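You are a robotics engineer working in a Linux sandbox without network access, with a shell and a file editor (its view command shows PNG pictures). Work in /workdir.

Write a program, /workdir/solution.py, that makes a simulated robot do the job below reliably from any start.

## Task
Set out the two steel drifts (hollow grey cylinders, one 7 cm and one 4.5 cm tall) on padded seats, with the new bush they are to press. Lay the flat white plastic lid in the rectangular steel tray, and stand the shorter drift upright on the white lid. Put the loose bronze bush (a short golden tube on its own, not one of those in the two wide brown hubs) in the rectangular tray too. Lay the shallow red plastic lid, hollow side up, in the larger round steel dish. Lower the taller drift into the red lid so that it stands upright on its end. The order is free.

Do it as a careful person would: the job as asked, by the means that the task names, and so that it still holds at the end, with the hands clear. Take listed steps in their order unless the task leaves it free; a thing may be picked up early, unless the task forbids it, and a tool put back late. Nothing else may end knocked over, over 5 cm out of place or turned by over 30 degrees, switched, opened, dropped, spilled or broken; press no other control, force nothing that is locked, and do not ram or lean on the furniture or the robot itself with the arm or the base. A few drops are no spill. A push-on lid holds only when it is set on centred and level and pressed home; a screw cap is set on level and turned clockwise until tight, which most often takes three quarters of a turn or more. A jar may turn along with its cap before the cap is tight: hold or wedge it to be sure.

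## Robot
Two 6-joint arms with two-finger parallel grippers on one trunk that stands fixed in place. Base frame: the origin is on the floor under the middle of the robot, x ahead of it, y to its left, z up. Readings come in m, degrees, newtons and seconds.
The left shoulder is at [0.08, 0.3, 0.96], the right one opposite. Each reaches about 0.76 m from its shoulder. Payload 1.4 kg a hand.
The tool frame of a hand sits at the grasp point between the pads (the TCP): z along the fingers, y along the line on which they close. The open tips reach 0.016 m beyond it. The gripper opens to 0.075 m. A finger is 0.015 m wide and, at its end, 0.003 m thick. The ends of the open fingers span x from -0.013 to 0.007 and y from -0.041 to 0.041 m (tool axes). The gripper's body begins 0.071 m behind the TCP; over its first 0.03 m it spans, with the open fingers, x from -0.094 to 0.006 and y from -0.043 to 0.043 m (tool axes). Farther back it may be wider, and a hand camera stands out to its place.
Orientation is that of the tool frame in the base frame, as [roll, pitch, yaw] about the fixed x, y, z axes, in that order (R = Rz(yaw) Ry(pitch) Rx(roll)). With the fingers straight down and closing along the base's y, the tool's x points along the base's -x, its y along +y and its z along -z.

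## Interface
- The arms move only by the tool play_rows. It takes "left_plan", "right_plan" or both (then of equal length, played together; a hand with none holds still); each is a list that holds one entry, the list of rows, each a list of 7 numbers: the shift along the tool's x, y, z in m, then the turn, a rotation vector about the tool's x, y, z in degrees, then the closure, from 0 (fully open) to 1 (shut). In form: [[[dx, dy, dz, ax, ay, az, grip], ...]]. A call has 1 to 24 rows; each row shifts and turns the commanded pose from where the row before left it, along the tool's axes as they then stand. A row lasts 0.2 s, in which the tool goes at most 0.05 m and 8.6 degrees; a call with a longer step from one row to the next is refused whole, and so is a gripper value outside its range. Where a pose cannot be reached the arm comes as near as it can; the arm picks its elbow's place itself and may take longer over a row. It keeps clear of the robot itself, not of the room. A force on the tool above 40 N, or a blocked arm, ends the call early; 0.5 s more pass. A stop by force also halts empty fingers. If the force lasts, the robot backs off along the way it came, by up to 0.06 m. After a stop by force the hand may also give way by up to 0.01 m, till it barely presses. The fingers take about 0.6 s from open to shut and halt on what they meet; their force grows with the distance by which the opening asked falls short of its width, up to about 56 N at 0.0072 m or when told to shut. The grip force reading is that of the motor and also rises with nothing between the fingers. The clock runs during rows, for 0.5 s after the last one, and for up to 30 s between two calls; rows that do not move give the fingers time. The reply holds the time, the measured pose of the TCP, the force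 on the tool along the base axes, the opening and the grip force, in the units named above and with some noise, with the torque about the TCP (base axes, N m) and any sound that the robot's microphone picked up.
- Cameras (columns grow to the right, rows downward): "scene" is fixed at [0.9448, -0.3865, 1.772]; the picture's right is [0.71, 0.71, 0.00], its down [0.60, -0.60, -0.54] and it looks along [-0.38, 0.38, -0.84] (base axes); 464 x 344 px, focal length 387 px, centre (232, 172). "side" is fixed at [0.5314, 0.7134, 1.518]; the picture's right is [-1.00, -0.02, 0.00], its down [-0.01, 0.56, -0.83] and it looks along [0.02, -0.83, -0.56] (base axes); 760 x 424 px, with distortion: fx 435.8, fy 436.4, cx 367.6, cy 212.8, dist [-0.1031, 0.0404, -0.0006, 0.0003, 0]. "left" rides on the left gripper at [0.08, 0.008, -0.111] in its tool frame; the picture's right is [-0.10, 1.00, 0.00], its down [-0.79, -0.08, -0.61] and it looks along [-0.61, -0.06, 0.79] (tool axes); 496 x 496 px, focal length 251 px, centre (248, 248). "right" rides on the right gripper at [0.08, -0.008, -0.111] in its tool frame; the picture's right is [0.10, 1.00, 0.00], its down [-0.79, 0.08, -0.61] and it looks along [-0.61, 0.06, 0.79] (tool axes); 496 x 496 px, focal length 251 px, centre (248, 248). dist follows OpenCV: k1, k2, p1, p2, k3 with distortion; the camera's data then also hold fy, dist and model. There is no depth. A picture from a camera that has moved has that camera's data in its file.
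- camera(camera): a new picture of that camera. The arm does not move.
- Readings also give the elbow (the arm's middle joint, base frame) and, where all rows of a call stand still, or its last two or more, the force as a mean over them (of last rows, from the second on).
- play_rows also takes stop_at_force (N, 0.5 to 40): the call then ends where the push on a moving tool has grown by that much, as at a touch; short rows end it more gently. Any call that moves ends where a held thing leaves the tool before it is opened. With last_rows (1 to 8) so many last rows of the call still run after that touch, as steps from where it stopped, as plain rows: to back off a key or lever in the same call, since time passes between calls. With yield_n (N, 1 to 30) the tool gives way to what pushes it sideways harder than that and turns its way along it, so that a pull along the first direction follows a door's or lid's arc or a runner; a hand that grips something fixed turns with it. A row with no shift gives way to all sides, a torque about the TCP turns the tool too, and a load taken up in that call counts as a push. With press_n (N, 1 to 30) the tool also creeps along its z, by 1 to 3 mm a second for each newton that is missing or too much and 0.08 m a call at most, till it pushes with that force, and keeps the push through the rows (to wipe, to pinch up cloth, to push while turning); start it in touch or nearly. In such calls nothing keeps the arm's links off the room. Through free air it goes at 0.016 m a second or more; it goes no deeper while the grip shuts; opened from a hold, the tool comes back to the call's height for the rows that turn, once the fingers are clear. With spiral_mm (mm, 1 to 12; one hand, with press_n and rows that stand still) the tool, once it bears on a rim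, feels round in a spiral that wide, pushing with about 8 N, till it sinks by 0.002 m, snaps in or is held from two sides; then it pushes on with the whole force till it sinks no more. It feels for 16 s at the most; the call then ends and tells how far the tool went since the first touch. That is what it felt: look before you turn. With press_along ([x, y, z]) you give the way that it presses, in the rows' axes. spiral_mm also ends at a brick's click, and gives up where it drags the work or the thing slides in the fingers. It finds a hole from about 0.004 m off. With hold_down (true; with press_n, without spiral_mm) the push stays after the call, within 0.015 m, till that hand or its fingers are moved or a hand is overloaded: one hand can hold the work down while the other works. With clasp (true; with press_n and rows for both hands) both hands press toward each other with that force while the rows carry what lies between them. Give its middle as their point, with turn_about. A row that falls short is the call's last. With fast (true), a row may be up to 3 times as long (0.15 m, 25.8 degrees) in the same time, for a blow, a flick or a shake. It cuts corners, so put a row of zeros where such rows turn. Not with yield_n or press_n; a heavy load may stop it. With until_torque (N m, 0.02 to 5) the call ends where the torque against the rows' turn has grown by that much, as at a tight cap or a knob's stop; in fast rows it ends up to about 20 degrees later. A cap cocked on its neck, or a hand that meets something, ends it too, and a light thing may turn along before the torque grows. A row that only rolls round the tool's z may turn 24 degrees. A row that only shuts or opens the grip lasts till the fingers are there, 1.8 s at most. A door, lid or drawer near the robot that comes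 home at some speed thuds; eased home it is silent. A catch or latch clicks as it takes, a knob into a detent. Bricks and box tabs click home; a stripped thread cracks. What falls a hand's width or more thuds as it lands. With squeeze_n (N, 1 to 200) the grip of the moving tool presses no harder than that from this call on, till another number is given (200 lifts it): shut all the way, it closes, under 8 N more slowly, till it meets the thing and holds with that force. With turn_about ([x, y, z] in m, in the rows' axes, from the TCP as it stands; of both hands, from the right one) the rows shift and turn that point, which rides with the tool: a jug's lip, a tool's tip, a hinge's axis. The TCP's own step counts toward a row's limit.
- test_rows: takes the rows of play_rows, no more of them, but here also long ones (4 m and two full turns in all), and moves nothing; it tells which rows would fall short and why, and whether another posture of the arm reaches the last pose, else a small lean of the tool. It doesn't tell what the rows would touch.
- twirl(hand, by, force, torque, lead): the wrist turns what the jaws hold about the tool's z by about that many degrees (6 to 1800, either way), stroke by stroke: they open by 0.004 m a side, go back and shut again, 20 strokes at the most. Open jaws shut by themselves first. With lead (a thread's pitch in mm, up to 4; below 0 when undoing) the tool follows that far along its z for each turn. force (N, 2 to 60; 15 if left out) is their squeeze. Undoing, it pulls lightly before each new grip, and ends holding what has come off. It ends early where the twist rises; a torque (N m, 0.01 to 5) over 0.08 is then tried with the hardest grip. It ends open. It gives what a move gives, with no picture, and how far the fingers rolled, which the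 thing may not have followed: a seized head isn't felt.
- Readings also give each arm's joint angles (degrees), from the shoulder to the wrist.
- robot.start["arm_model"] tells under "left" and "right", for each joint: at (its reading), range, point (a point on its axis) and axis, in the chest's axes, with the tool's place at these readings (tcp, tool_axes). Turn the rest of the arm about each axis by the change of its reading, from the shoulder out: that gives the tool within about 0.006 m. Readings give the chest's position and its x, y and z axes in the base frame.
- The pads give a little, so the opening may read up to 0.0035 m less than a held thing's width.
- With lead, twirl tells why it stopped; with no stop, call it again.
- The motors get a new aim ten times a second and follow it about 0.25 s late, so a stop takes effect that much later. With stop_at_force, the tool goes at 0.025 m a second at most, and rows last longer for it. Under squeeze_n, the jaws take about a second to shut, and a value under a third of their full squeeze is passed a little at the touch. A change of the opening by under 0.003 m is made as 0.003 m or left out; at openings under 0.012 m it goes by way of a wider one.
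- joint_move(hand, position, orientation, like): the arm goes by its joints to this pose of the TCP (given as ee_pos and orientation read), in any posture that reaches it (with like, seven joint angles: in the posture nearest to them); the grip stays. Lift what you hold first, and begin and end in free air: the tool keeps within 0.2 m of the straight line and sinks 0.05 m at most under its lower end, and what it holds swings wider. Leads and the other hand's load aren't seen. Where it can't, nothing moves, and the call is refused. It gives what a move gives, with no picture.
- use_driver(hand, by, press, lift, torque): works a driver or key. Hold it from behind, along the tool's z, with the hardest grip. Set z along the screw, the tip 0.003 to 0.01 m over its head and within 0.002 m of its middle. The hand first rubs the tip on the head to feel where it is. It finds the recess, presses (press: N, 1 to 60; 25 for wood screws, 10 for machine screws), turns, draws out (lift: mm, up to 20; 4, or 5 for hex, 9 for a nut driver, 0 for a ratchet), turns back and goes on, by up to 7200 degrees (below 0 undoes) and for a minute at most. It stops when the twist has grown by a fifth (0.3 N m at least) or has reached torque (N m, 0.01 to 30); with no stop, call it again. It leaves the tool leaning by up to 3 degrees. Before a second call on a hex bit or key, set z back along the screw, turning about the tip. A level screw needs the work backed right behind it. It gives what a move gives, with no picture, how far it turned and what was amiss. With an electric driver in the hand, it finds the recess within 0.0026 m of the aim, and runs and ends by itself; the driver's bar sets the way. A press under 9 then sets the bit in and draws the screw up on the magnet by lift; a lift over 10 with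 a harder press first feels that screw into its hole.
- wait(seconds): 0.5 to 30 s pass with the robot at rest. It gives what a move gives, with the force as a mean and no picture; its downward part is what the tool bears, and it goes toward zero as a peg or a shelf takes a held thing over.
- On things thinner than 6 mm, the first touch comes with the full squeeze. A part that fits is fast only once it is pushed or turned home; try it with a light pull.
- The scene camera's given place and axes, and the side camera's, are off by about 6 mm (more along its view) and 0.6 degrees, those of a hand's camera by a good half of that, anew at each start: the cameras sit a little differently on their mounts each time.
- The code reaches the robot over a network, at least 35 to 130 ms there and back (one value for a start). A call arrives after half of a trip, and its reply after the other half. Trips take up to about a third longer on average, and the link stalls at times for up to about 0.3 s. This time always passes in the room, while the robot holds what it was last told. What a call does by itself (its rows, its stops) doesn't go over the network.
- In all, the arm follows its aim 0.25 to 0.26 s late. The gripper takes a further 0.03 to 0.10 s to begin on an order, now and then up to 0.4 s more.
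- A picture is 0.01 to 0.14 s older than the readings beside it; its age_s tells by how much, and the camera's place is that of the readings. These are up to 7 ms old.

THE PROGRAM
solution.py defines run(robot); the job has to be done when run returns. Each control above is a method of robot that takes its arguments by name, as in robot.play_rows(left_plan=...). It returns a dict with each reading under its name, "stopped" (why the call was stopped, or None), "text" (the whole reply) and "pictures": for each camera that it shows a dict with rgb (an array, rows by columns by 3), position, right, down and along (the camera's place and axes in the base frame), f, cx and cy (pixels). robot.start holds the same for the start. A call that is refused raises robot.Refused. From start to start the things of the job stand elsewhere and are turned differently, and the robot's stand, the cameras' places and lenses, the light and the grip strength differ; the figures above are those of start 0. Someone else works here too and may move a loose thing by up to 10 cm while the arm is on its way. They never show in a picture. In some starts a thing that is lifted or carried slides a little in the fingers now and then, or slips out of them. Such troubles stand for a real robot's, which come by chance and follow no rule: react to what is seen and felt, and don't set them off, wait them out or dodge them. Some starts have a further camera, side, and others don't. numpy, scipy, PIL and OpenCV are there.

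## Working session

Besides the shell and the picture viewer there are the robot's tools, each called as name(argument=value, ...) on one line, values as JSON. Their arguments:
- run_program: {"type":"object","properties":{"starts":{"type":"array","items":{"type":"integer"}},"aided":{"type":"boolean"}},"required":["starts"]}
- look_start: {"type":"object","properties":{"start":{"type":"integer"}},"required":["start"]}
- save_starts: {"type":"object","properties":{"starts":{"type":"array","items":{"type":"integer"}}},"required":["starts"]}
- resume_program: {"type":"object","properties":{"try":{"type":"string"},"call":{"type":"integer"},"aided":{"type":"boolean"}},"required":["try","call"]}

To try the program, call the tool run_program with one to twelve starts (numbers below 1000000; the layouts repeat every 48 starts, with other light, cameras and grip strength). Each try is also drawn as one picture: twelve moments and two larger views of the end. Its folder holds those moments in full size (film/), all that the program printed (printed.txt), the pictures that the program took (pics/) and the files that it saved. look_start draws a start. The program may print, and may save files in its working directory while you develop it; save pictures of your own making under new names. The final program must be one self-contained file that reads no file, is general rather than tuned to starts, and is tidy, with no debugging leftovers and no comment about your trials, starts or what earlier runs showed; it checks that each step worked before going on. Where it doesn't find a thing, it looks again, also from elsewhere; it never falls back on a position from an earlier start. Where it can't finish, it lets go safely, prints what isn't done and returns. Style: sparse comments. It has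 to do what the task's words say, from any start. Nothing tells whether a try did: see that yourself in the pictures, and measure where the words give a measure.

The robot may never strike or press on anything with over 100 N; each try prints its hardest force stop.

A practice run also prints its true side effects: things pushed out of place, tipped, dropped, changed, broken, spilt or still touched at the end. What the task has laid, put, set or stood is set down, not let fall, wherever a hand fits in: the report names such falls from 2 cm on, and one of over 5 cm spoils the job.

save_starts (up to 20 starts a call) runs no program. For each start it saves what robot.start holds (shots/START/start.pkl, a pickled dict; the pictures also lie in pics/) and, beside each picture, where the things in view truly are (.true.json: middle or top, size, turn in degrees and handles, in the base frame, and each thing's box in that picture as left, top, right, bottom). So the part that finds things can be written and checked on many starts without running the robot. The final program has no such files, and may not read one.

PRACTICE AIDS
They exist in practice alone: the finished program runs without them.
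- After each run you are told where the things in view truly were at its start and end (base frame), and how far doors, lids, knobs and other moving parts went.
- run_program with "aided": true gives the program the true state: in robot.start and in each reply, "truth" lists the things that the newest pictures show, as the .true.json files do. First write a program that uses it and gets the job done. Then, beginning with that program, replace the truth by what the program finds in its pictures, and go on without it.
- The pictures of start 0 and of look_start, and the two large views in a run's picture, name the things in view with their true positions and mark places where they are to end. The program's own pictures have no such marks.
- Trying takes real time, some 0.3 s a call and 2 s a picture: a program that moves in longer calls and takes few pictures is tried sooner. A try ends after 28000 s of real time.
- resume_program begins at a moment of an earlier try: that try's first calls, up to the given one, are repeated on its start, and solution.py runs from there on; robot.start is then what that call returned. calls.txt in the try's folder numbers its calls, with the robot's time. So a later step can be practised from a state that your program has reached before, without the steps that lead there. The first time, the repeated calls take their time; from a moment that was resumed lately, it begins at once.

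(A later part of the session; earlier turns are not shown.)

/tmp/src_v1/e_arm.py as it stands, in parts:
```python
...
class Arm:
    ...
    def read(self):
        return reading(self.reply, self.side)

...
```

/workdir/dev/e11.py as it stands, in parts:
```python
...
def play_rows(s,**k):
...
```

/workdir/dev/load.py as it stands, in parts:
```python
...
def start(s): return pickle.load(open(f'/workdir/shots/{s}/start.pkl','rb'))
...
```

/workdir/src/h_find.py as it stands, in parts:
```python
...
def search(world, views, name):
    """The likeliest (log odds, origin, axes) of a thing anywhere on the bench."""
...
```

```bash
cd /workdir; cat dev/mk.sh dev/e10.py dev/e11.py dev/replay.py dev/summ.py dev/load.py; cat /tmp/t7.py; ls /tmp/*.py
```

```text
#!/bin/bash
cd /workdir
cat src/[a-k]_*.py dev/tr.py dev/xl.py "$@" > solution.py
import builtins
def err(w,n):
    if n not in TRUTH or n not in w.level: return ''
    t=np.degrees(np.arccos(w.frame(n)[1][2,2].clip(-1,1))); T=TRUTH[n]
    return '(%.0f,%.0f)'%tuple((middle(n,w.frame(n))-T[3])[:2]*1e3)+('T%.0f/%s'%(t,T[2]) if t>5 or (T[2] or 0)>5 else '')
_watch=Watcher.watch
def watch(s,arm):
    o=_watch(s,arm); LOG[-1][2]['solo']=1; w=s.world; x=''
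    if arm.holds and arm.holds.name in FRESH:
        n=arm.holds.name; p,R=arm.pose(); c=(TRUTH[n][3]-p)-R@(arm.holds.frame[0]+arm.holds.frame[1][:,2]*SHAPES[n][1]/2); x='held off %s tilt %s'%(np.round(c*1e3),TRUTH[n][2])
    say('   see',s.robot.n,' '.join('%s%.1f%s'%(k[:2],v,err(w,k)) for k,v in o.items()),'d',np.round((arm.pose()[0]-arm.read()[0])*1e3),x); return o
Watcher.watch=watch
_survey=Watcher.survey
def survey(s,v):
    _survey(s,v); w=s.world
    say('SURVEY',s.robot.n,' '.join('%s%.0f%s'%(k[:2],s.odds[k],err(w,k)) for k in w.level),'missing',[(k,TRUTH[k][3].tolist(),TRUTH[k][2]) for k in SHAPES if k not in w.level and k in TRUTH])
Watcher.survey=survey
def run(robot):
    r=Spy(robot); j=Job(r); J.append(j)
    try: j.work()
    finally: r.dump()
    print('pending',j.pending())
# drop harness: DROPS = things that are let go once, at a random height/point of their carry
import zlib
_pr=Spy.play_rows; ST={}
def play_rows(s,**k):
    if 'rng' not in ST: ST['rng']=np.random.default_rng(zlib.crc32(s.start['pictures']['scene']['rgb'].tobytes())+SEED); ST['left']=list(DROPS)
    for side,a in J[0].arms.items():
        key=side+'_plan'
        if key in k and a.holds and a.holds.name in ST['left'] and ST.get('crossing') and len(k[key][0])>8:
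            rows=k[key][0]; c=int(ST['rng'].uniform(*SHARE)*len(rows)); ST['left'].remove(a.holds.name)
            rows=[r[:6]+[0.0 if i>=c else r[6]] for i,r in enumerate(rows[:c+3])]+[[0.0]*7]*2
            r=_pr(s,**{key:[rows]}); r['stopped']='harness drop'; say('DROP',s.n,a.holds.name,np.round(r[side+'_ee_pos'],3))
            r[side+'_finger_gap']=0.0
            return r
    return _pr(s,**k)
Spy.play_rows=play_rows
_cross=Watcher.cross
def cross(s,arm,t):
    ST['crossing']=True
    try: _cross(s,arm,t)
    finally: ST['crossing']=False
Watcher.cross=cross
# replay(d, n): world state and the 3-4 views of the survey that ended at call n
exec(open('/workdir/dev/load.py').read())
np.set_printoptions(precision=3,suppress=True,linewidth=200)
def replay(d,n,side=True,data=None):
    st,LOG,M=data or pickle.load(open(d+'/log.pkl','rb')); w=World(st)
    k=[i for i,l in enumerate(LOG) if l[0]==n][0]; j=k-len(w.fixed); i=j
    while i>0 and LOG[i-1][1] in SIGN and not LOG[i-1][2].get('solo'): i-=1
    grp=LOG[max(i,j-1) if 'stance' not in LOG[k][2]['state'] else i:k+1]; S=grp[-1][2]['state']
    w.x,w.cov,w.level,w.last_seen=S['x'].copy(),S['cov'].copy(),dict(S['level']),dict(S['last'])
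    w.stance=dict(S.get('stance') or {n:LEVEL for n in SHAPES}); w.lost_at=dict(S.get('lost_at',{})); w.edge=dict(S.get('edge',{}))
    views=[]; T=dict(grp[-1][2]['known'])
    for _,cam,r in grp[-len(w.fixed):]+grp[:-len(w.fixed)]:
        if cam=='side' and not side: continue
        v=View(cam,r['pictures'][cam])
        if cam in SIGN: w.mask_hand(v,r['rd'][cam+'_finger_gap'])
        views.append(v)
    if not side: w.fixed=['scene']
    if not w.edge: w.edge={'left':(0,T['tray'][0][0]-.195)}
    for nm in w.level: w.loosen(nm,.002)
    return w,views,T
import pickle, json, glob, numpy as np
ab={'bush drift45':'S','bush drift70':'T','red lid':'R','spare bronze bush':'B','steel parts dish':'D','steel parts tray':'Y','tub lid':'W'}
sizes={}
for s in range(60):
    d=pickle.load(open(f'shots/{s}/start.pkl','rb'))
    th={}
    for f in glob.glob(f'shots/{s}/pics/*.true.json'):
        for t in json.load(open(f))['things']:
            if 'centre' in t:
                n=t['name']
                if n=='bush drift': n+='%d'%round(t['size'][2]*1000)
                th[ab.get(n,n)]=t
                sizes.setdefault(n,set()).add((tuple(t.get('size',())),tuple(t.get('foot_top_z',())),t.get('tilt')))
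    sc=d['pictures']['scene']
    print(s, 'side' in d['pictures'], np.round(sc['position'],2), sc['f'], 'dist' in sc, ' '.join(f"{n}:{t['centre'][0]:.3f},{t['centre'][1]:.3f}"+(f"/{t.get('yaw')}" if n in 'DY' else '') for n,t in sorted(th.items()) if n!='hex key'))
for k,v in sizes.items(): print(k,v)
import glob,pickle,json,time,sys,os
for f in sorted(glob.glob('/workdir/src/*.py')): exec(compile(open(f).read(),f,'exec'))
exec(open('/workdir/dev/tr.py').read())
def overlay(w,view,k=1,names=None):
    im=cv2.resize(view.rgb[:,:,::-1],None,fx=k,fy=k,interpolation=cv2.INTER_CUBIC)
    for n in names or w.level:
        for u in w.edges(view,n,w.x)[1]: cv2.circle(im,tuple(np.int32((u+.5)*k)),1,(0,255,0),-1)
    return im
def save(ims,cols,f='/workdir/dev/m.png'):
    ims=list(ims); h=max(i.shape[0] for i in ims); w=max(i.shape[1] for i in ims)
    ims=[cv2.copyMakeBorder(i,0,h-i.shape[0],0,w-i.shape[1],0) for i in ims]
    while len(ims)%cols: ims.append(np.zeros_like(ims[0]))
    cv2.imwrite(f,np.vstack([np.hstack(ims[i:i+cols]) for i in range(0,len(ims),cols)]))
def start(s): return pickle.load(open(f'/workdir/shots/{s}/start.pkl','rb'))
def true_things(s):
    T={}
    for f in glob.glob(f'/workdir/shots/{s}/pics/*.true.json'): T.update(truths(json.load(open(f))['things']))
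    return T
class Stub:
    def __init__(s,st): s.start=st
exec(open('/workdir/dev/replay.py').read())
import re
_s=search; F={}
def search(w,views,name):
    r=_s(w,views,name); F[name]=' '.join('%.0f:%s'%(f[0],f[2])+('*' if np.linalg.norm((f[1]-TT[name][3])[:2])<.014 else '') for f in w.finds[:4]).replace(', ',','); return r
for a in sys.argv[1:]:
    d=a.split(':')[0]; t=open(d+'/out.txt').read(); data=pickle.load(open(d+'/log.pkl','rb'))
    for m in re.finditer(r'(?:DROP \d+ (\w+ ?\w*) \[|STOP \d+ .*left the tool).*?SURVEY (\d+)',t,re.S):
        n=int(m[2])
        if ':' in a and str(n) not in a.split(':')[1:]: continue
        w,views,TT=replay(d,n,side=False,data=data); F.clear(); t0=time.time(); lost=list(w.lost_at)
        for p in w.lost_at.values():
            for o in w.level:
                if np.linalg.norm((w.place(o)-p)[:2])<.15: w.loosen(o,.008)
        odds=take_stock(w,views,list(SHAPES)); ref=np.median([(middle(k,w.frame(k))-TT[k][3])[:2] for k in w.level],0); s=''
        for k in SHAPES:
            if k not in w.level: s+=' MISS-%s'%k[:2]; continue
            e=np.linalg.norm((middle(k,w.frame(k))-TT[k][3])[:2]-ref)*1e3; tl=np.degrees(np.arccos(w.frame(k)[1][2,2].clip(-1,1))); tt=TT[k][2] or 0
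            if k=='bush': tt=min(tt,180-tt)
            bad=e>5 or abs(tl-tt)>10
            if bad or k in lost: s+=' %s%s(%.0f e%.0f t%.0f/%d)'%('BAD-'*int(bad),k[:2],odds[k],e,tl,tt)
        print(d[-2:],n,'%.0fs'%(time.time()-t0),s,{k[:2]:v for k,v in F.items()} if 'BAD' in s or 'MISS' in s else '',flush=True)
/tmp/al.py
/tmp/feat.py
/tmp/g.py
/tmp/mine.py
/tmp/mine2.py
/tmp/mine3.py
/tmp/p.py
/tmp/sag.py
/tmp/slide.py
/tmp/slip.py
/tmp/t1.py
/tmp/t2.py
/tmp/t3.py
/tmp/t4.py
/tmp/t5.py
/tmp/t6.py
/tmp/t7.py
/tmp/train.py
/tmp/train2.py
/tmp/train3.py
/tmp/v1.py
/tmp/v2.py
/tmp/v3.py
/tmp/v4.py
/tmp/v5.py
/tmp/v6.py
/tmp/v7.py
/tmp/v8.py
/tmp/v9.py
/tmp/views.py
```

```bash
cd /workdir; cat dev/tr.py dev/xl.py; cat /tmp/t4.py /tmp/t6.py; mkdir -p dev/tmp; cp /tmp/t*.py dev/tmp/; cp -r src dev/src_v2; cat runs/020_start15/out.txt | head -80
```

```text
def truths(T):
    out={}
    for t in T:
        if t['name']=='steel parts tray' and 'top' in t and 'tray' not in out: out['tray']=(np.r_[t['top'][:2],.9],np.radians((t.get('yaw',0)+180)%180-90),0,np.array(t['top']))
        if 'centre' not in t or 'size' not in t: continue
        n={'tub lid':'white lid','red lid':'red lid','spare bronze bush':'bush','steel parts dish':'dish','steel parts tray':'tray'}.get(t['name'])
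        if t['name']=='bush drift': n='tall drift' if max(t['size'])>0.06 else 'short drift'
        if n: out[n]=(np.r_[t['centre'][:2],t['foot_top_z'][0]],np.radians((t.get('yaw',0)+180)%180-90) if n=='tray' else 0.0,t.get('tilt'),np.array(t['centre']))
    return out
import pickle
np.set_printoptions(precision=4, suppress=True, linewidth=200)
def say(*a): print(*a,file=open('out.txt','a'))
LOG=[]; TRUTH={}; MOVES=[]; J=[]; FRESH={}
class Spy:
    def __init__(s,robot): s.r=robot; s.start=robot.start; s.Refused=robot.Refused; s.rd={k:v for k,v in robot.start.items() if k not in('pictures','text','truth','arm_model')}; TRUTH.update(truths(robot.start.get('truth',[]))); s.n=0
    def camera(s,**k):
        r=s.r.camera(**k); s.n+=1; r['rd']=dict(s.rd); r.pop('text',0); FRESH.clear(); FRESH.update(truths(r.get('truth',[]))); TRUTH.update(FRESH)
        if J: w=J[0].world; r['state']=dict(x=w.x.copy(),cov=w.cov.copy(),level=dict(w.level),stance=dict(w.stance),lost_at=dict(w.lost_at),edge=dict(w.edge),poses={k:(a.pose(),a.gap) for k,a in J[0].arms.items()},holds={k:tuple(a.holds) if a.holds else None for k,a in J[0].arms.items()},last=dict(w.last_seen))
        r['known']=dict(TRUTH); LOG.append((s.n,k['camera'],r)); return r
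    def play_rows(s,**k):
        r=s.r.play_rows(**k); s.n+=1; s.rd={a:v for a,v in r.items() if a not in('pictures','text','truth')}
        if r['stopped']: say('   STOP',s.n,r['stopped'][:140])
        x=[l for l in r['text'].split('\n') if not l.startswith(('left','right','chest','time','stop','truth')) and l.strip()]
        if x: say('   TEXT',s.n,str(x)[:200])
        return r
    def test_rows(s,**k): s.n+=1; return s.r.test_rows(**k)
    def dump(s): pickle.dump((s.start,LOG,MOVES),open('log.pkl','wb'))
_play=Arm.play
def play(s,poses,**o):
    ok=_play(s,poses,**o); MOVES.append((s.robot.n,s.side,s.command,s.goal,s.read(),s.pose(),s.reply[s.side+'_force'],s.gap)); return ok
Arm.play=play
def brief(x):
    if isinstance(x,tuple) and len(x)==2 and np.shape(x[1])==(3,3): return '%s az%.0f t%.0f'%(np.round(x[0],3),np.degrees(np.arctan2(x[1][1,2],x[1][0,2])),tilt_of(x[1]))
    if isinstance(x,float): return '%.4f'%x
    return x
def note(s,*a): say('#%d'%s.robot.n,*map(brief,a))
Watcher.note=note
def show(a,tag=''):
    p,R=a.pose(); q,Q=a.read(); L=a.reply
    say(f"  {tag} #{a.robot.n} {a.side[0]}",p,'t%.1f'%tilt_of(R),'err',np.round((q-a.goal[0])*1e3),'F',np.round(L[a.side+'_force']),'gap',a.gap,L[a.side+'_finger_force'],'slack %.0f/%.0f'%(posture(a.side,q,Q)[1]*1e3,posture(a.side,p,R)[1]*1e3))
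def wrap(cls,name):
    f=getattr(cls,name)
    def g(s,arm,*a,**k):
        try: return f(s,arm,*a,**k)
        finally: show(arm,name)
    setattr(cls,name,g)
for n in ('grasp','release','bear_down'): wrap(Handler,n)
exec(open('/workdir/dev/load.py').read())
np.set_printoptions(precision=3,suppress=True,linewidth=200)
_s=search
def search(w,views,name):
    t=time.time(); r=_s(w,views,name); print('%s:%.1f(%dv,%.0fs)'%(name[:2],r[0],len(views),time.time()-t),end=' '); return r
for d in sorted(glob.glob(sys.argv[1])):
    st,LOG,MOVES=pickle.load(open(d+'/log.pkl','rb')); st['pictures'].pop('side',0); w=World(st); T=truths(st['truth'])
    views=[View('scene',st['pictures']['scene'])]
    for k,cam,r in LOG[:2]:
        v=View(cam,r['pictures'][cam]); w.mask_hand(v,.075); views.append(v); T.update(truths(r['truth']))
    odds=take_stock(w,views,list(SHAPES))
    print('\n  ',d[-7:],' '.join('%s%.0f%s'%(n[:2],odds[n],np.round((w.place(n)-T[n][0])[:2]*1e3)) for n in w.level),'edge',[round((e[1]-T['tray'][0][0]+.2)*1e3) for e in w.edge.values()])
exec(open('/workdir/dev/replay.py').read())
ims=[]
for s,n,nm in [eval(a) for a in sys.argv[2:]]:
    w,views,T=replay(f'runs/{sys.argv[1]}_start{s}',n,side=False)
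    for v in views: w.aim(v,w.x)
    views=[views[0]]+sorted(views[1:],key=lambda v:np.linalg.norm(v.pose[0]-T[nm][3]))[:2]
    for v in views:
        k=3 if v.name=='scene' else 1.5; im=cv2.resize(v.rgb[:,:,::-1],None,fx=k,fy=k,interpolation=cv2.INTER_CUBIC)
        u=(np.clip(v.project(T[nm][3]),0,v.size)*k).astype(int); im=cv2.copyMakeBorder(im,130,130,130,130,0); im=im[u[1]:u[1]+260,u[0]:u[0]+260].copy(); cv2.putText(im,f'{s} {n}',(3,15),0,.5,(0,255,255)); ims.append(im)
save(ims,6)
SURVEY 10 tr16(-8,2) di18(-8,1) re29(-7,1) wh20(-6,4) bu49(-8,2) sh30(-8,2) ta26(-6,1) missing [] edge [np.float64(0.474), np.float64(0.472)]
#10 OPTION white lid right 0.0114 None
   see 13 tr2.5(-8,2) wh5.5(-6,4) d [ -6.  -2. -17.] 
   see 17 tr3.4(-8,2) wh6.8(-7,3) d [ -7.  -2. -18.] 
  bear_down #21 r [ 0.5593 -0.1671  0.9142] t41.9 err [-1.  1.  7.] F [-1. -0.  4.] gap 0.0498 0.0 slack 115/109
   see 27 tr2.9(-8,1) di1.4(-8,1) bu9.6(-9,2) sh3.5(-9,2) wh8.4(-7,5) d [ -4.  -3. -20.] 
#27 pinch 0.0105 [ 0.452 -0.158  0.903] az-15 t78
   see 30 tr0.3(-8,2) wh7.1(-7,5) d [  3.  -1. -19.] 
  grasp #33 r [ 0.457  -0.1547  0.9143] t79.8 err [ 3.  3. 12.] F [-2.  1.  3.] gap 0.0042 32.9 slack 345/338
#34 lay 0.0094 [ 0.664 -0.001  0.958] az-0 t52
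   see 36 tr2.8(-9,2) d [  3.  -8. -26.] held off [-0. -2.  8.] tilt 38
#36 lay 0.0094 [ 0.663 -0.001  0.958] az0 t52
  bear_down #44 r [ 0.6654 -0.0009  0.9483] t52.6 err [ 2. -0.  5.] F [1. 0. 3.] gap 0.0042 32.4 slack 42/35
  release #45 r [ 0.6652 -0.0004  0.9455] t52.5 err [2. 0. 2.] F [1. 0. 2.] gap 0.0123 0.0 slack 42/35
   see 48 tr4.5(-11,4) wh7.3(-7,1) d [  4.  -8. -26.] 
SURVEY 57 tr16(-9,3) di19(-8,1) re29(-7,1) bu48(-8,2) sh28(-8,1) ta26(-7,1) wh29(-6,3) missing [] edge [np.float64(0.474), np.float64(0.469)]
#57 OPTION bush right 0.0078 [ 0.526 -0.032  0.923] az30 t49
   see 60 tr3.1(-10,3) di3.4(-9,1) re2.8(-7,1) sh6.3(-9,2) ta2.3(-7,1) bu12.3(-9,1) d [ -9. -11. -18.] 
   see 63 tr2.4(-10,3) di1.1(-9,1) re1.1(-8,1) sh5.1(-9,2) ta3.1(-7,1) bu9.0(-9,1) d [ -9. -12. -19.] 
  grasp #67 r [ 0.5279 -0.0294  0.9252] t49.7 err [2. 3. 2.] F [-6. -5. -1.] gap 0.0269 26.4 slack 123/120
   see 70 tr4.0(-10,2) di2.2(-9,1) re1.5(-8,1) sh3.7(-9,2) ta3.9(-7,1) d [ -9. -12. -19.] held off [ 8.  0. -1.] tilt 1
#70 plan bush 0.0090 [ 0.657 -0.064  0.934] az5 t50
   see 72 tr3.6(-11,2) di1.8(-8,-1) wh5.0(-6,3) d [ -9.  -8. -20.] held off [6. 3. 0.] tilt 1
#72 plan bush 0.0094 [ 0.656 -0.064  0.934] az5 t50
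   see 75 tr1.7(-11,2) d [-10.  -8. -20.] held off [ 7.  2. -3.] tilt 0
  release #79 r [ 0.6582 -0.0635  0.9364] t50.1 err [2. 1. 2.] F [1. 0. 0.] gap 0.0347 0.1 slack 19/15
   see 81 tr3.9(-12,4) di1.4(-9,-1) wh1.9(-6,3) d [ -9. -10. -20.] 
SURVEY 89 tr16(-9,1) di20(-8,-0) re29(-7,1) sh27(-8,1) ta27(-7,1) wh27(-5,4) bu33(-11,0) missing [] edge [np.float64(0.474), np.float64(0.473)]
#89 OPTION short drift left 0.0056 [0.542 0.047 0.936] az13 t61
   see 92 tr2.2(-8,1) di4.9(-7,-0) re3.3(-6,1) ta7.6(-6,1) sh6.5(-5,1) d [-9. -1.  3.] 
   see 99 tr7.0(-8,1) di4.6(-7,-0) re3.3(-6,1) ta8.0(-5,1) sh6.5(-4,2) d [-8. -1.  2.] 
  grasp #103 l [0.549  0.0475 0.9404] t61.6 err [ 3. -1.  4.] F [ 1. -3.  2.] gap 0.035 54.2 slack 103/105
   STOP 106 stopped in row 3 (left hand): the held thing left the tool; the commanded pose is now the measured one
#106 SETBACK the left hand was stopped
SURVEY 116 tr18(-7,1) di20(-7,0) re29(-6,1) ta26(-5,0) wh28(-4,2) bu33(-10,1) sh26(-6,1) missing [] edge [np.float64(0.476), np.float64(0.474)]
#116 OPTION short drift left 0.0067 [0.543 0.05  0.936] az13 t61
   see 119 tr2.9(-7,1) di4.4(-6,0) re3.6(-5,1) ta6.4(-5,1) sh6.4(-4,1) d [-9. -1.  3.] 
   see 124 tr6.8(-7,1) di4.2(-6,1) re3.9(-5,1) ta7.4(-5,1) sh6.2(-3,2) d [-8. -0.  2.] 
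  grasp #128 l [0.5474 0.0488 0.9388] t61.3 err [ 2. -1.  3.] F [-2.  2.  1.] gap 0.0347 53.7 slack 104/106
   see 132 tr7.3(-7,1) di4.0(-6,1) ta5.1(-5,0) d [-7. -0.  0.] held off [ 3. -2. -0.] tilt 1
#132 plan short drift 0.0089 [ 0.673 -0.009  0.948] az-17 t61
   see 134 tr2.7(-8,2) wh5.0(-4,3) bu4.2(-10,2) d [-7. -4. -2.] held off [3. 0. 1.] tilt 0
#134 plan short drift 0.0089 [ 0.673 -0.009  0.948] az-17 t61
   see 138 tr6.1(-7,2) d [-9. -4. -3.] held off [4. 1. 2.] tilt 1
  bear_down #144 l [ 0.6773 -0.0111  0.9464] t63.3 err [ 4. -2. 15.] F [ 6. -3.  1.] gap 0.0347 53.6 slack 16/20
  release #145 l [ 0.6793 -0.0121  0.9459] t64.1 err [ 6. -3. 14.] F [ 6. -3.  0.] gap 0.0596 0.2 slack 16/21
   see 147 tr4.7(-7,2) wh1.7(-5,2) bu3.0(-9,1) sh9.1(-8,-0) d [-9. -2. -1.] 
SURVEY 155 tr18(-6,1) di20(-5,0) re29(-5,0) ta26(-4,-0) wh18(-4,3) bu33(-9,1) sh33(-8,1) missing [] edge [np.float64(0.475), np.float64(0.473)]
#155 OPTION red lid left 0.0117 [0.533 0.228 0.919] az-9 t43
   see 158 tr4.6(-6,1) di3.8(-4,-0) ta8.3(-3,0) sh3.6(-7,1) re10.9(-3,0) d [-4.  0.  4.] 
   see 161 tr3.4(-5,1) di4.5(-4,-0) ta7.7(-4,1) re10.8(-4,1) d [-5.  1.  4.] 
  grasp #165 l [0.5351 0.2291 0.9198] t43.1 err [1. 0. 1.] F [-2.  2.  0.] gap 0.0669 7.2 slack 144/149
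   see 167 tr0.2(-5,1) di2.5(-4,-0) ta6.1(-4,1) sh1.1(-7,1) d [-5.  1.  3.] held off [ 4. -1. -1.] tilt 1
#167 plan red lid 0.0115 [0.669 0.198 0.935] az-10 t46
   see 169 tr4.2(-3,5) di3.9(-4,-2) sh2.2(-8,1) d [-7. -0.  3.] held off [ 4.  1. -1.] tilt 3
#169 plan red lid 0.0115 [0.669 0.196 0.935] az-10 t46
   see 172 tr2.7(-3,5) di4.1(-4,-1) sh1.7(-8,1) d [-6. -1.  2.] held off [ 4.  1. -2.] tilt 3
  bear_down #178 l [0.673  0.1947 0.9336] t47.3 err [ 4. -1.  7.] F [ 4. -0.  2.] gap 0.0669 6.7 slack 26/31
  release #179 l [0.6739 0.1944 0.9311] t47.7 err [ 5. -2.  5.] F [5. 0. 3.] gap 0.075 0.0 slack 27/33
   see 181 tr4.6(-3,5) di4.7(-4,0) sh5.0(-7,0) re3.6(-4,-0) d [-7. -1.  3.] 
SURVEY 189 tr16(-4,2) di19(-4,0) ta26(-4,0) wh19(-2,5) bu30(-9,1) sh34(-7,1) re28(-4,-1) missing [] edge [np.float64(0.478), np.float64(0.473)]
#189 OPTION tall drift left 0.0120 [0.506 0.133 0.959] az-20 t49
   see 192 tr5.3(-4,1) di4.2(-4,0) sh5.9(-7,1) re5.4(-4,-1) ta10.7(-3,0) d [-5. -0.  3.] 
   see 195 tr5.4(-4,1) di5.2(-4,1) sh3.5(-7,1) re3.8(-4,-1) ta8.7(-4,0) d [-6.  0.  3.] 
  grasp #201 l [0.5056 0.1332 0.9584] t49.0 err [-1. -0. -1.] F [-1.  0. -1.] gap 0.0308 53.8 slack 154/159
   see 205 tr3.7(-3,1) di6.3(-4,1) re2.9(-4,-1) d [-7. -1.  2.] held off [ 4. -0. -0.] tilt 0
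#205 plan tall drift 0.0118 [0.673 0.194 0.976] az-10 t49
   see 207 tr2.6(-3,-1) di3.1(-3,1) sh4.3(-7,1) re2.8(-4,-0) d [-9. -3.  2.] held off [ 5.  0. -0.] tilt 1
#207 plan tall drift 0.0118 [0.673 0.194 0.976] az-10 t49
   see 211 tr3.6(-3,-1) di3.6(-3,1) sh1.9(-7,1) re1.6(-4,-0) d [-8. -2.  1.] held off [ 5.  0. -1.] tilt 0
  bear_down #216 l [0.6781 0.1936 0.9771] t50.7 err [ 5. -1. 14.] F [ 8. -1.  1.] gap 0.0308 54.2 slack 16/24
  release #217 l [0.6826 0.1928 0.9815] t52.4 err [10. -1. 18.] F [ 9. -1.  2.] gap 0.0596 0.1 slack 17/25
   see 219 tr3.2(-2,-1) di2.5(-3,1) sh3.9(-7,1) re2.9(-4,-1) ta3.5(-4,-1) d [-8. -2.  2.] 
SURVEY 227 tr18(-5,-0) di16(-4,1) wh19(-1,4) bu32(-9,1) sh33(-7,1) re17(-4,-1) ta14(-5,-1) missing [] edge [np.float64(0.475), np.float64(0.472)]
```

View /workdir/start0/pics/000_scene.png

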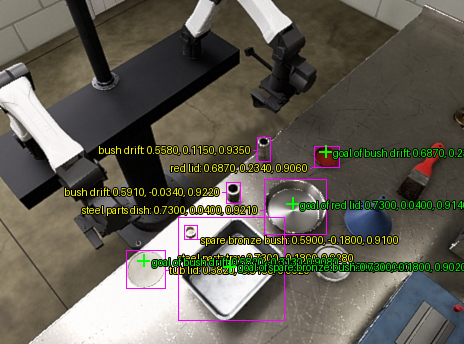

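View /workdir/start0/pics/000_side.png

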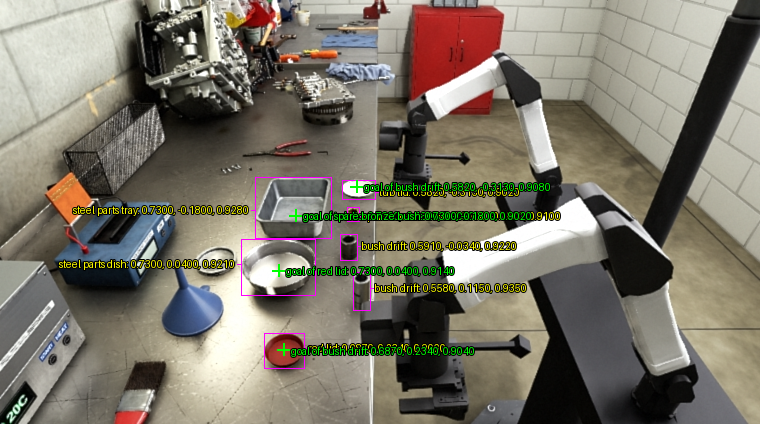

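```bash
cd /workdir; cat /tmp/slip.py; python3 /tmp/slip.py 2>&1 | tail -30; grep -h "STOP" runs/01[5-9]*/out.txt runs/020*/out.txt | cut -c1-120
```

```text
import pickle,glob,re,numpy as np,sys
np.set_printoptions(precision=3,suppress=True,linewidth=200)
for d in sorted(glob.glob('runs/0[12]*_start*')):
    try: t=open(d+'/out.txt').read()
    except: continue
    m=re.findall(r'STOP (\d+) .*left the tool',t)
    if not m: continue
    try: st,LOG,M=pickle.load(open(d+'/log.pkl','rb'))
    except Exception as e: continue
    for n in map(int,m):
        k=[i for i,x in enumerate(M) if x[0]==n]
        if not k: continue
        k=k[0]
        print(d[5:],n,[ (x[0],round(x[7],4),np.round(x[5][0],3).tolist()) for x in M[k-2:k+2]])
015_start6 118 [(116, 0.075, [0.659, 0.309, 0.92]), (117, 0.0646, [0.661, 0.31, 0.92]), (118, 0.0367, [0.655, 0.309, 0.939]), (121, 0.0745, [0.656, 0.309, 0.939])]
018_start0 162 [(159, 0.0664, [0.684, 0.234, 0.933]), (160, 0.0664, [0.689, 0.234, 0.946]), (162, 0.0511, [0.689, 0.209, 1.018]), (163, 0.0004, [0.475, 0.192, 1.068])]
019_start5 141 [(139, 0.075, [0.607, 0.233, 0.922]), (140, 0.0643, [0.609, 0.232, 0.923]), (141, 0.048, [0.599, 0.234, 0.932]), (142, 0.012, [0.586, 0.237, 0.995])]
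019_start7 112 [(109, 0.0351, [0.465, -0.033, 0.955]), (110, 0.0351, [0.472, -0.029, 0.963]), (112, 0.0, [0.544, -0.068, 1.03]), (113, 0.0547, [0.544, -0.067, 1.03])]
020_start14 156 [(154, 0.0749, [0.543, 0.309, 0.922]), (155, 0.0643, [0.545, 0.309, 0.922]), (156, 0.0374, [0.537, 0.308, 0.94]), (157, 0.0554, [0.537, 0.307, 0.94])]
020_start15 106 [(104, 0.035, [0.539, 0.052, 0.943]), (105, 0.035, [0.543, 0.05, 0.951]), (106, 0.0, [0.549, 0.048, 0.968]), (107, 0.0552, [0.55, 0.048, 0.969])]
020_start17 160 [(157, 0.0645, [0.601, 0.249, 0.936]), (158, 0.0645, [0.603, 0.248, 0.941]), (160, 0.0453, [0.666, 0.13, 0.987]), (161, 0.0205, [0.654, 0.133, 1.009])]
021_start25 110 [(107, 0.0353, [0.611, -0.037, 0.953]), (108, 0.0353, [0.613, -0.035, 0.959]), (110, 0.0, [0.669, -0.061, 1.043]), (111, 0.0546, [0.669, -0.061, 1.043])]
021_start25 282 [(279, 0.0355, [0.642, -0.05, 0.941]), (280, 0.0355, [0.646, -0.048, 0.963]), (282, 0.0, [0.634, -0.059, 1.043]), (283, 0.0548, [0.634, -0.059, 1.042])]
021_start26 232 [(229, 0.0304, [0.515, 0.181, 0.974]), (230, 0.0304, [0.521, 0.18, 0.98]), (232, 0.0, [0.576, 0.149, 1.045]), (233, 0.0555, [0.576, 0.149, 1.045])]
021_start27 165 [(163, 0.0749, [0.603, 0.283, 0.92]), (164, 0.0631, [0.606, 0.282, 0.924]), (165, 0.0407, [0.595, 0.283, 0.933]), (166, 0.0053, [0.582, 0.283, 0.998])]
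021_start27 192 [(189, 0.0627, [0.592, 0.277, 0.932]), (190, 0.0627, [0.596, 0.278, 0.943]), (192, 0.0403, [0.651, 0.192, 0.991]), (193, 0.0163, [0.639, 0.195, 1.015])]
021_start31 156 [(153, 0.0354, [0.592, -0.088, 0.951]), (154, 0.0354, [0.597, -0.084, 0.961]), (156, 0.0, [0.605, -0.081, 1.045]), (157, 0.0551, [0.605, -0.081, 1.045])]
   STOP 146 stopped in row 4 (left hand): the arm was blocked; the commanded pose is now the measured one
   STOP 172 stopped in row 4 (left hand): the arm was blocked; the commanded pose is now the measured one
   STOP 118 stopped in row 6 (left hand): the held thing left the tool; the commanded pose is now the measured one
   STOP 162 stopped in row 13 (left hand): the held thing left the tool; the commanded pose is now the measured one
   STOP 141 stopped in row 6 (left hand): the held thing left the tool; the commanded pose is now the measured one
   STOP 112 stopped in row 13 (right hand): the held thing left the tool; the commanded pose is now the measured one
   STOP 156 stopped in row 5 (left hand): the held thing left the tool; the commanded pose is now the measured one
   STOP 106 stopped in row 3 (left hand): the held thing left the tool; the commanded pose is now the measured one
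   STOP 160 stopped in row 13 (left hand): the held thing left the tool; the commanded pose is now the measured one
```

```bash
cd /workdir; cat > /tmp/rl.py <<'E'
import re,glob
for d in sorted(glob.glob('runs/01[89]*')+glob.glob('runs/02*')):
    t=open(d+'/out.txt').read()
    for m in re.finditer(r'OPTION red lid (\w+) (\S+) (\[.*?\]) (az\S+ t\d+)(.*?)(?=SURVEY)',t,re.S):
        g=re.search(r'grasp #(\d+) \w (\[.*?\]) t(\S+) err (\[.*?\]) F \[.*?\] gap (\S+) (\S+)',m[5])
        h=re.search(r'held off (.*)',m[5])
        if g: print(d[5:],m[1][0],m[4],g[2],'gap',g[5],g[6],'SLIP' if 'left the tool' in m[5] else 'DROP' if 'DROP' in m[5] else '',h and h[1])
E
python3 /tmp/rl.py; cat runs/021_start27/printed.txt; ls runs/021_start27 runs/021_start27/film
```

```text
018_start0 l az-6 t52 [0.6873 0.235  0.919 ] gap 0.0664 14.2 SLIP [-7.  1. -1.] tilt 1
018_start0 l az-6 t52 [0.6975 0.2322 0.9218] gap 0.0637 12.2  [-7.  1. -0.] tilt 0
018_start1 l az-8 t49 [0.6062 0.2285 0.9198] gap 0.062 8.4  [-1.  1.  0.] tilt 1
018_start2 l az-2 t43 [0.5239 0.2828 0.9192] gap 0.0663 14.0  [-0.  1.  0.] tilt 1
019_start3 l az0 t46 [0.612  0.3054 0.9197] gap 0.0636 13.7  [-2. -2. -0.] tilt 1
019_start4 l az-11 t49 [0.5438 0.2049 0.9213] gap 0.0651 8.4  [-6. -3. -1.] tilt 4
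019_start5 l az-7 t49 [0.6087 0.2323 0.9226] gap 0.0643 6.4 SLIP None
019_start5 l az-7 t49 [0.5972 0.2348 0.9208] gap 0.0645 13.1  [-2.  1.  0.] tilt 0
019_start7 l az-4 t43 [0.5725 0.2702 0.9217] gap 0.062 10.5  [-6.  2. -0.] tilt 1
019_start8 l az-12 t43 [0.5228 0.1996 0.9214] gap 0.063 14.0  [-7.  4.  0.] tilt 1
019_start9 l az-11 t49 [0.7024 0.2699 0.9248] gap 0.0619 10.8  [13.  0.  1.] tilt 1
020_start10 l az-8 t43 [0.5564 0.2324 0.9188] gap 0.0621 10.0  [ 1. -4.  1.] tilt 2
020_start11 l az6 t46 [0.6012 0.3599 0.9192] gap 0.0666 12.9  [ 1. -7.  2.] tilt 1
020_start12 l az-0 t52 [0.6612 0.295  0.9189] gap 0.0673 6.1  [-1. -3.  1.] tilt 1
020_start13 l az-12 t49 [0.576  0.1948 0.9199] gap 0.0633 12.5  [ 1.  4. -0.] tilt 1
020_start14 l az1 t49 [0.5448 0.3092 0.9222] gap 0.0643 7.1 SLIP None
020_start14 l az1 t49 [0.5357 0.3098 0.9205] gap 0.0643 6.9  [-2. -3.  1.] tilt 1
020_start15 l az-9 t43 [0.5351 0.2291 0.9198] gap 0.0669 7.2  [ 4. -1. -1.] tilt 1
020_start17 l az-5 t49 [0.6051 0.248  0.9193] gap 0.0651 10.4 SLIP [-8.  2. -0.] tilt 1
020_start18 l az-3 t49 [0.5894 0.2753 0.92  ] gap 0.0636 14.4  [-3.  2.  0.] tilt 0
020_start19 l az-5 t52 [0.6042 0.2476 0.9195] gap 0.0619 9.9  [-6.  1.  0.] tilt 1
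020_start20 l az-9 t49 [0.6836 0.2016 0.9187] gap 0.0658 13.3  [-2. -2. -0.] tilt 1
020_start21 l az-10 t49 [0.5796 0.2096 0.9217] gap 0.0673 6.9  [-3.  2. -0.] tilt 1
020_start22 l az-5 t43 [0.6612 0.247  0.9185] gap 0.0619 11.9  [-4. -2.  2.] tilt 1
021_start23 l az-1 t43 [0.5323 0.2889 0.9216] gap 0.0644 6.8 DROP [-5.  3. -1.] tilt 3
021_start23 l az-11 t43 [0.5862 0.1959 0.921 ] gap 0.0639 6.3  [1. 3. 0.] tilt 1
021_start25 l az-4 t49 [0.6912 0.2594 0.9192] gap 0.0636 11.7 DROP [-3. -4.  1.] tilt 0
021_start25 l az-34 t49 [0.6932 0.2043 0.9182] gap 0.067 12.5  [-1. -4. -1.] tilt 1
021_start26 l az-2 t49 [0.6571 0.2798 0.9208] gap 0.0623 11.6 DROP [-2. -3.  1.] tilt 1
021_start26 l az-4 t49 [0.6575 0.253  0.9205] gap 0.062 11.6  [-0. -1.  1.] tilt 1
021_start27 l az-2 t52 [0.6065 0.2822 0.924 ] gap 0.0631 9.1 SLIP None
021_start27 l az-2 t55 [0.5998 0.2777 0.9224] gap 0.0635 7.8 SLIP [-2.  1. -0.] tilt 4
021_start27 l az-6 t52 [0.6414 0.241  0.9199] gap 0.0631 13.3  [-1.  1.  1.] tilt 1
021_start28 l az-8 t55 [0.625  0.2228 0.9159] gap 0.0622 11.2 DROP [12. -4. -1.] tilt 1
021_start29 l az-4 t46 [0.6508 0.2621 0.9221] gap 0.0635 11.6 DROP [-3. -1.  1.] tilt 2
021_start29 l az-49 t46 [0.6551 0.2054 0.9228] gap 0.062 12.0  [-3. -2.  1.] tilt 1
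021_start30 l az4 t49 [0.6997 0.345  0.9209] gap 0.067 6.8 DROP [-4. -4.  0.] tilt 1
021_start30 l az2 t52 [0.6751 0.3237 0.9199] gap 0.0666 11.8  [-3. -2.  1.] tilt 1
021_start31 l az-9 t49 [0.603  0.2183 0.9181] gap 0.0632 14.0 DROP [-1.  2. -0.] tilt 0
Looking again: the right hand was stopped.
Looking again: the right hand was stopped.
Looking again: the short drift is not between the fingers.
Looking again: the left hand was stopped.
Looking again: the left hand was stopped.
Looking again: the left hand was stopped.
Looking again: the red lid is not between the fingers.
Looking again: the left hand was stopped.
pending ['tall drift']
runs/021_start27:
calls.txt
film
film.png
log.pkl
out.txt
pics
printed.txt
solution.py

runs/021_start27/film:
00_0s.png
01_40s.png
02_81s.png
03_120s.png
04_174s.png
05_234s.png
06_303s.png
07_406s.png
08_530s.png
09_632s.png
10_671s.png
11_704s.png
```

```bash
cd /workdir; sed -n 150,158p runs/020_start14/calls.txt | cut -c1-400; sed -n 135,142p runs/019_start5/calls.txt | cut -c1-300
cat > solution.py <<'E'
import numpy as np
from scipy.spatial.transform import Rotation
SQ=22
def run(robot):
    R=Rotation.from_euler('xyz',robot.start['left_orientation'],degrees=True).as_matrix()
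    def go(d,n):
        r=robot.play_rows(left_plan=[[[*(R.T@np.array(d)/n),0,0,0,1.0]]*n]); print(np.round(r['left_ee_pos'],3),r['left_finger_gap'],r['left_finger_force'],r['stopped']); return r
    r=robot.play_rows(left_plan=[[[0,0,0,0,0,0,1.0]]],squeeze_n=SQ); print(r['left_finger_gap'],r['left_finger_force'],r['time'])
    go([0,0,.03],5); go([-.02,0,.03],5); go([0,-.05,0],8); go([0,.05,0],8); go([0,0,-.05],8)
    r=robot.play_rows(left_plan=[[[0,0,0,0,0,0,0.0]]])
E
```

```text
150 246.1 s camera
151 248.4 s play_rows
152 249.4 s play_rows
153 250.4 s play_rows
154 251.3 s play_rows
155 252.7 s play_rows
156 255.2 s play_rows
157 256.2 s play_rows
158 258.3 s play_rows
135 207.3 s play_rows
136 207.4 s camera
137 209.6 s play_rows
138 210.6 s play_rows
139 211.4 s play_rows
140 212.8 s play_rows
141 215.8 s play_rows
142 218.1 s play_rows
```

resume_program(try="020_start14", call=154)

```text
start 14: the program ran to its end; ended at 264 s after 7 calls; force stops 0; side effects: none; picture: runs/022_start14/film.png
truly, at the start (base frame, m): tub lid middle [0.531, -0.283, 0.902], turned -157.0 degrees; steel parts tray top [0.68, -0.13, 0.902], turned -90.0 degrees; bush drift middle [0.544, -0.016, 0.922], turned 68.0 degrees; spare bronze bush middle [0.54, -0.13, 0.91], turned -90.0 degrees; red lid middle [0.545, 0.303, 0.906], turned -174.0 degrees; dish top [0.665, 0.076, 0.914], turned 99.0 degrees; bush drift middle [0.527, 0.121, 0.935], turned -9.0 degrees; red lid top [0.545, 0.303, 0.904], turned -174.0 degrees; hex key middle [0.654, -0.484, 0.902], turned -175.0 degrees; steel parts dish middle [0.665, 0.076, 0.921], turned 99.0 degrees; clutch drum middle [0.671, -0.809, 0.94], turned -90.0 degrees; ring pliers middle [0.794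, -0.478, 0.906], turned -90.0 degrees; pliers handle middle [0.781, -0.526, 0.906], turned to -0.0 degrees (shut 0.0, open 24.0); funnel middle [0.83, 0.19, 0.962], turned -90.0 degrees; shift solenoid middle [0.722, -0.71, 1.011], turned -158.0 degrees
truly, at the end (base frame, m): tub lid middle [0.7, -0.099, 0.906], turned -147.0 degrees; steel parts tray top [0.68, -0.13, 0.902], turned -90.0 degrees; bush drift middle [0.705, -0.099, 0.931], turned 56.0 degrees; spare bronze bush middle [0.682, -0.164, 0.914], turned -104.0 degrees; red lid middle [0.521, 0.305, 0.906], turned -169.0 degrees; dish top [0.665, 0.076, 0.914], turned 99.0 degrees; bush drift middle [0.527, 0.121, 0.935], turned -9.0 degrees; red lid top [0.521, 0.305, 0.904], turned -169.0 degrees; steel parts dish middle [0.665, 0.076, 0.921], turned 99.0 degrees; funnel middle [0.83, 0.19, 0.962], turned -90.0 degrees; paint brush middle [0.85, 0.43, 0.908], turned -85.0 degrees; hex key middle [0.654, -0.484, 0.902], turned -175.0 degrees; servo cover middle [0.83, 0.05, 0.906], turned -90.0 degrees
truly, parts that move: pliers handle turns from 0 (shut) to 24 (open) degrees: -0 at the start, -0 to -0 on the way, -0 at the end
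0.0624 21.9 252.7
[0.547 0.308 0.934] 0.0624 21.6 None
[0.529 0.306 0.965] 0.0624 21.5 None
[0.528 0.258 0.967] 0.0624 21.6 None
[0.53  0.305 0.968] 0.0624 21.5 None
[0.529 0.306 0.928] 0.0624 21.0 None
```

```bash
cd /workdir; sed -i 's/^SQ=22/SQ=10/' solution.py
```

```text
(no output)
```

resume_program(try="020_start14", call=154)

```text
start 14: the program ran to its end; ended at 270 s after 7 calls; force stops 0; side effects: red lid is still touched; picture: runs/023_start14/film.png
truly, at the start (base frame, m): tub lid middle [0.531, -0.283, 0.902], turned -157.0 degrees; steel parts tray top [0.68, -0.13, 0.902], turned -90.0 degrees; bush drift middle [0.544, -0.016, 0.922], turned 68.0 degrees; spare bronze bush middle [0.54, -0.13, 0.91], turned -90.0 degrees; red lid middle [0.545, 0.303, 0.906], turned -174.0 degrees; dish top [0.665, 0.076, 0.914], turned 99.0 degrees; bush drift middle [0.527, 0.121, 0.935], turned -9.0 degrees; red lid top [0.545, 0.303, 0.904], turned -174.0 degrees; hex key middle [0.654, -0.484, 0.902], turned -175.0 degrees; steel parts dish middle [0.665, 0.076, 0.921], turned 99.0 degrees; clutch drum middle [0.671, -0.809, 0.94], turned -90.0 degrees; ring pliers middle [0.794, -0.478, 0.906], turned -90.0 degrees; pliers handle middle [0.781, -0.526, 0.906], turned to -0.0 degrees (shut 0.0, open 24.0); funnel middle [0.83, 0.19, 0.962], turned -90.0 degrees; shift solenoid middle [0.722, -0.71, 1.011], turned -158.0 degrees
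truly, at the end (base frame, m): tub lid middle [0.7, -0.099, 0.906], turned -147.0 degrees; steel parts tray top [0.68, -0.13, 0.902], turned -90.0 degrees; bush drift middle [0.705, -0.099, 0.931], turned 56.0 degrees; spare bronze bush middle [0.682, -0.164, 0.914], turned -104.0 degrees; red lid middle [0.543, 0.304, 0.908], turned -163.0 degrees; dish top [0.665, 0.076, 0.914], turned 99.0 degrees; bush drift middle [0.527, 0.121, 0.935], turned -9.0 degrees; red lid top [0.543, 0.303, 0.906], turned -163.0 degrees; steel parts dish middle [0.665, 0.076, 0.921], turned 99.0 degrees; funnel middle [0.83, 0.19, 0.962], turned -90.0 degrees; paint brush middle [0.85, 0.43, 0.908], turned -85.0 degrees; hex key middle [0.654, -0.484, 0.902], turned -175.0 degrees; servo cover middle [0.83, 0.05, 0.906], turned -90.0 degrees
truly, parts that move: pliers handle turns from 0 (shut) to 24 (open) degrees: -0 at the start, -0 to -0 on the way, -0 at the end
0.0643 7.1 252.7
[0.547 0.306 0.934] 0.0461 0.0 stopped in row 5 (left hand): the held thing left the tool; the commanded pose is now the measured one
[0.528 0.306 0.96 ] 0.0102 0.2 None
[0.527 0.257 0.96 ] 0.0 29.9 None
[0.528 0.304 0.96 ] 0.0 29.9 None
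[0.528 0.305 0.92 ] 0.0 30.7 None
```

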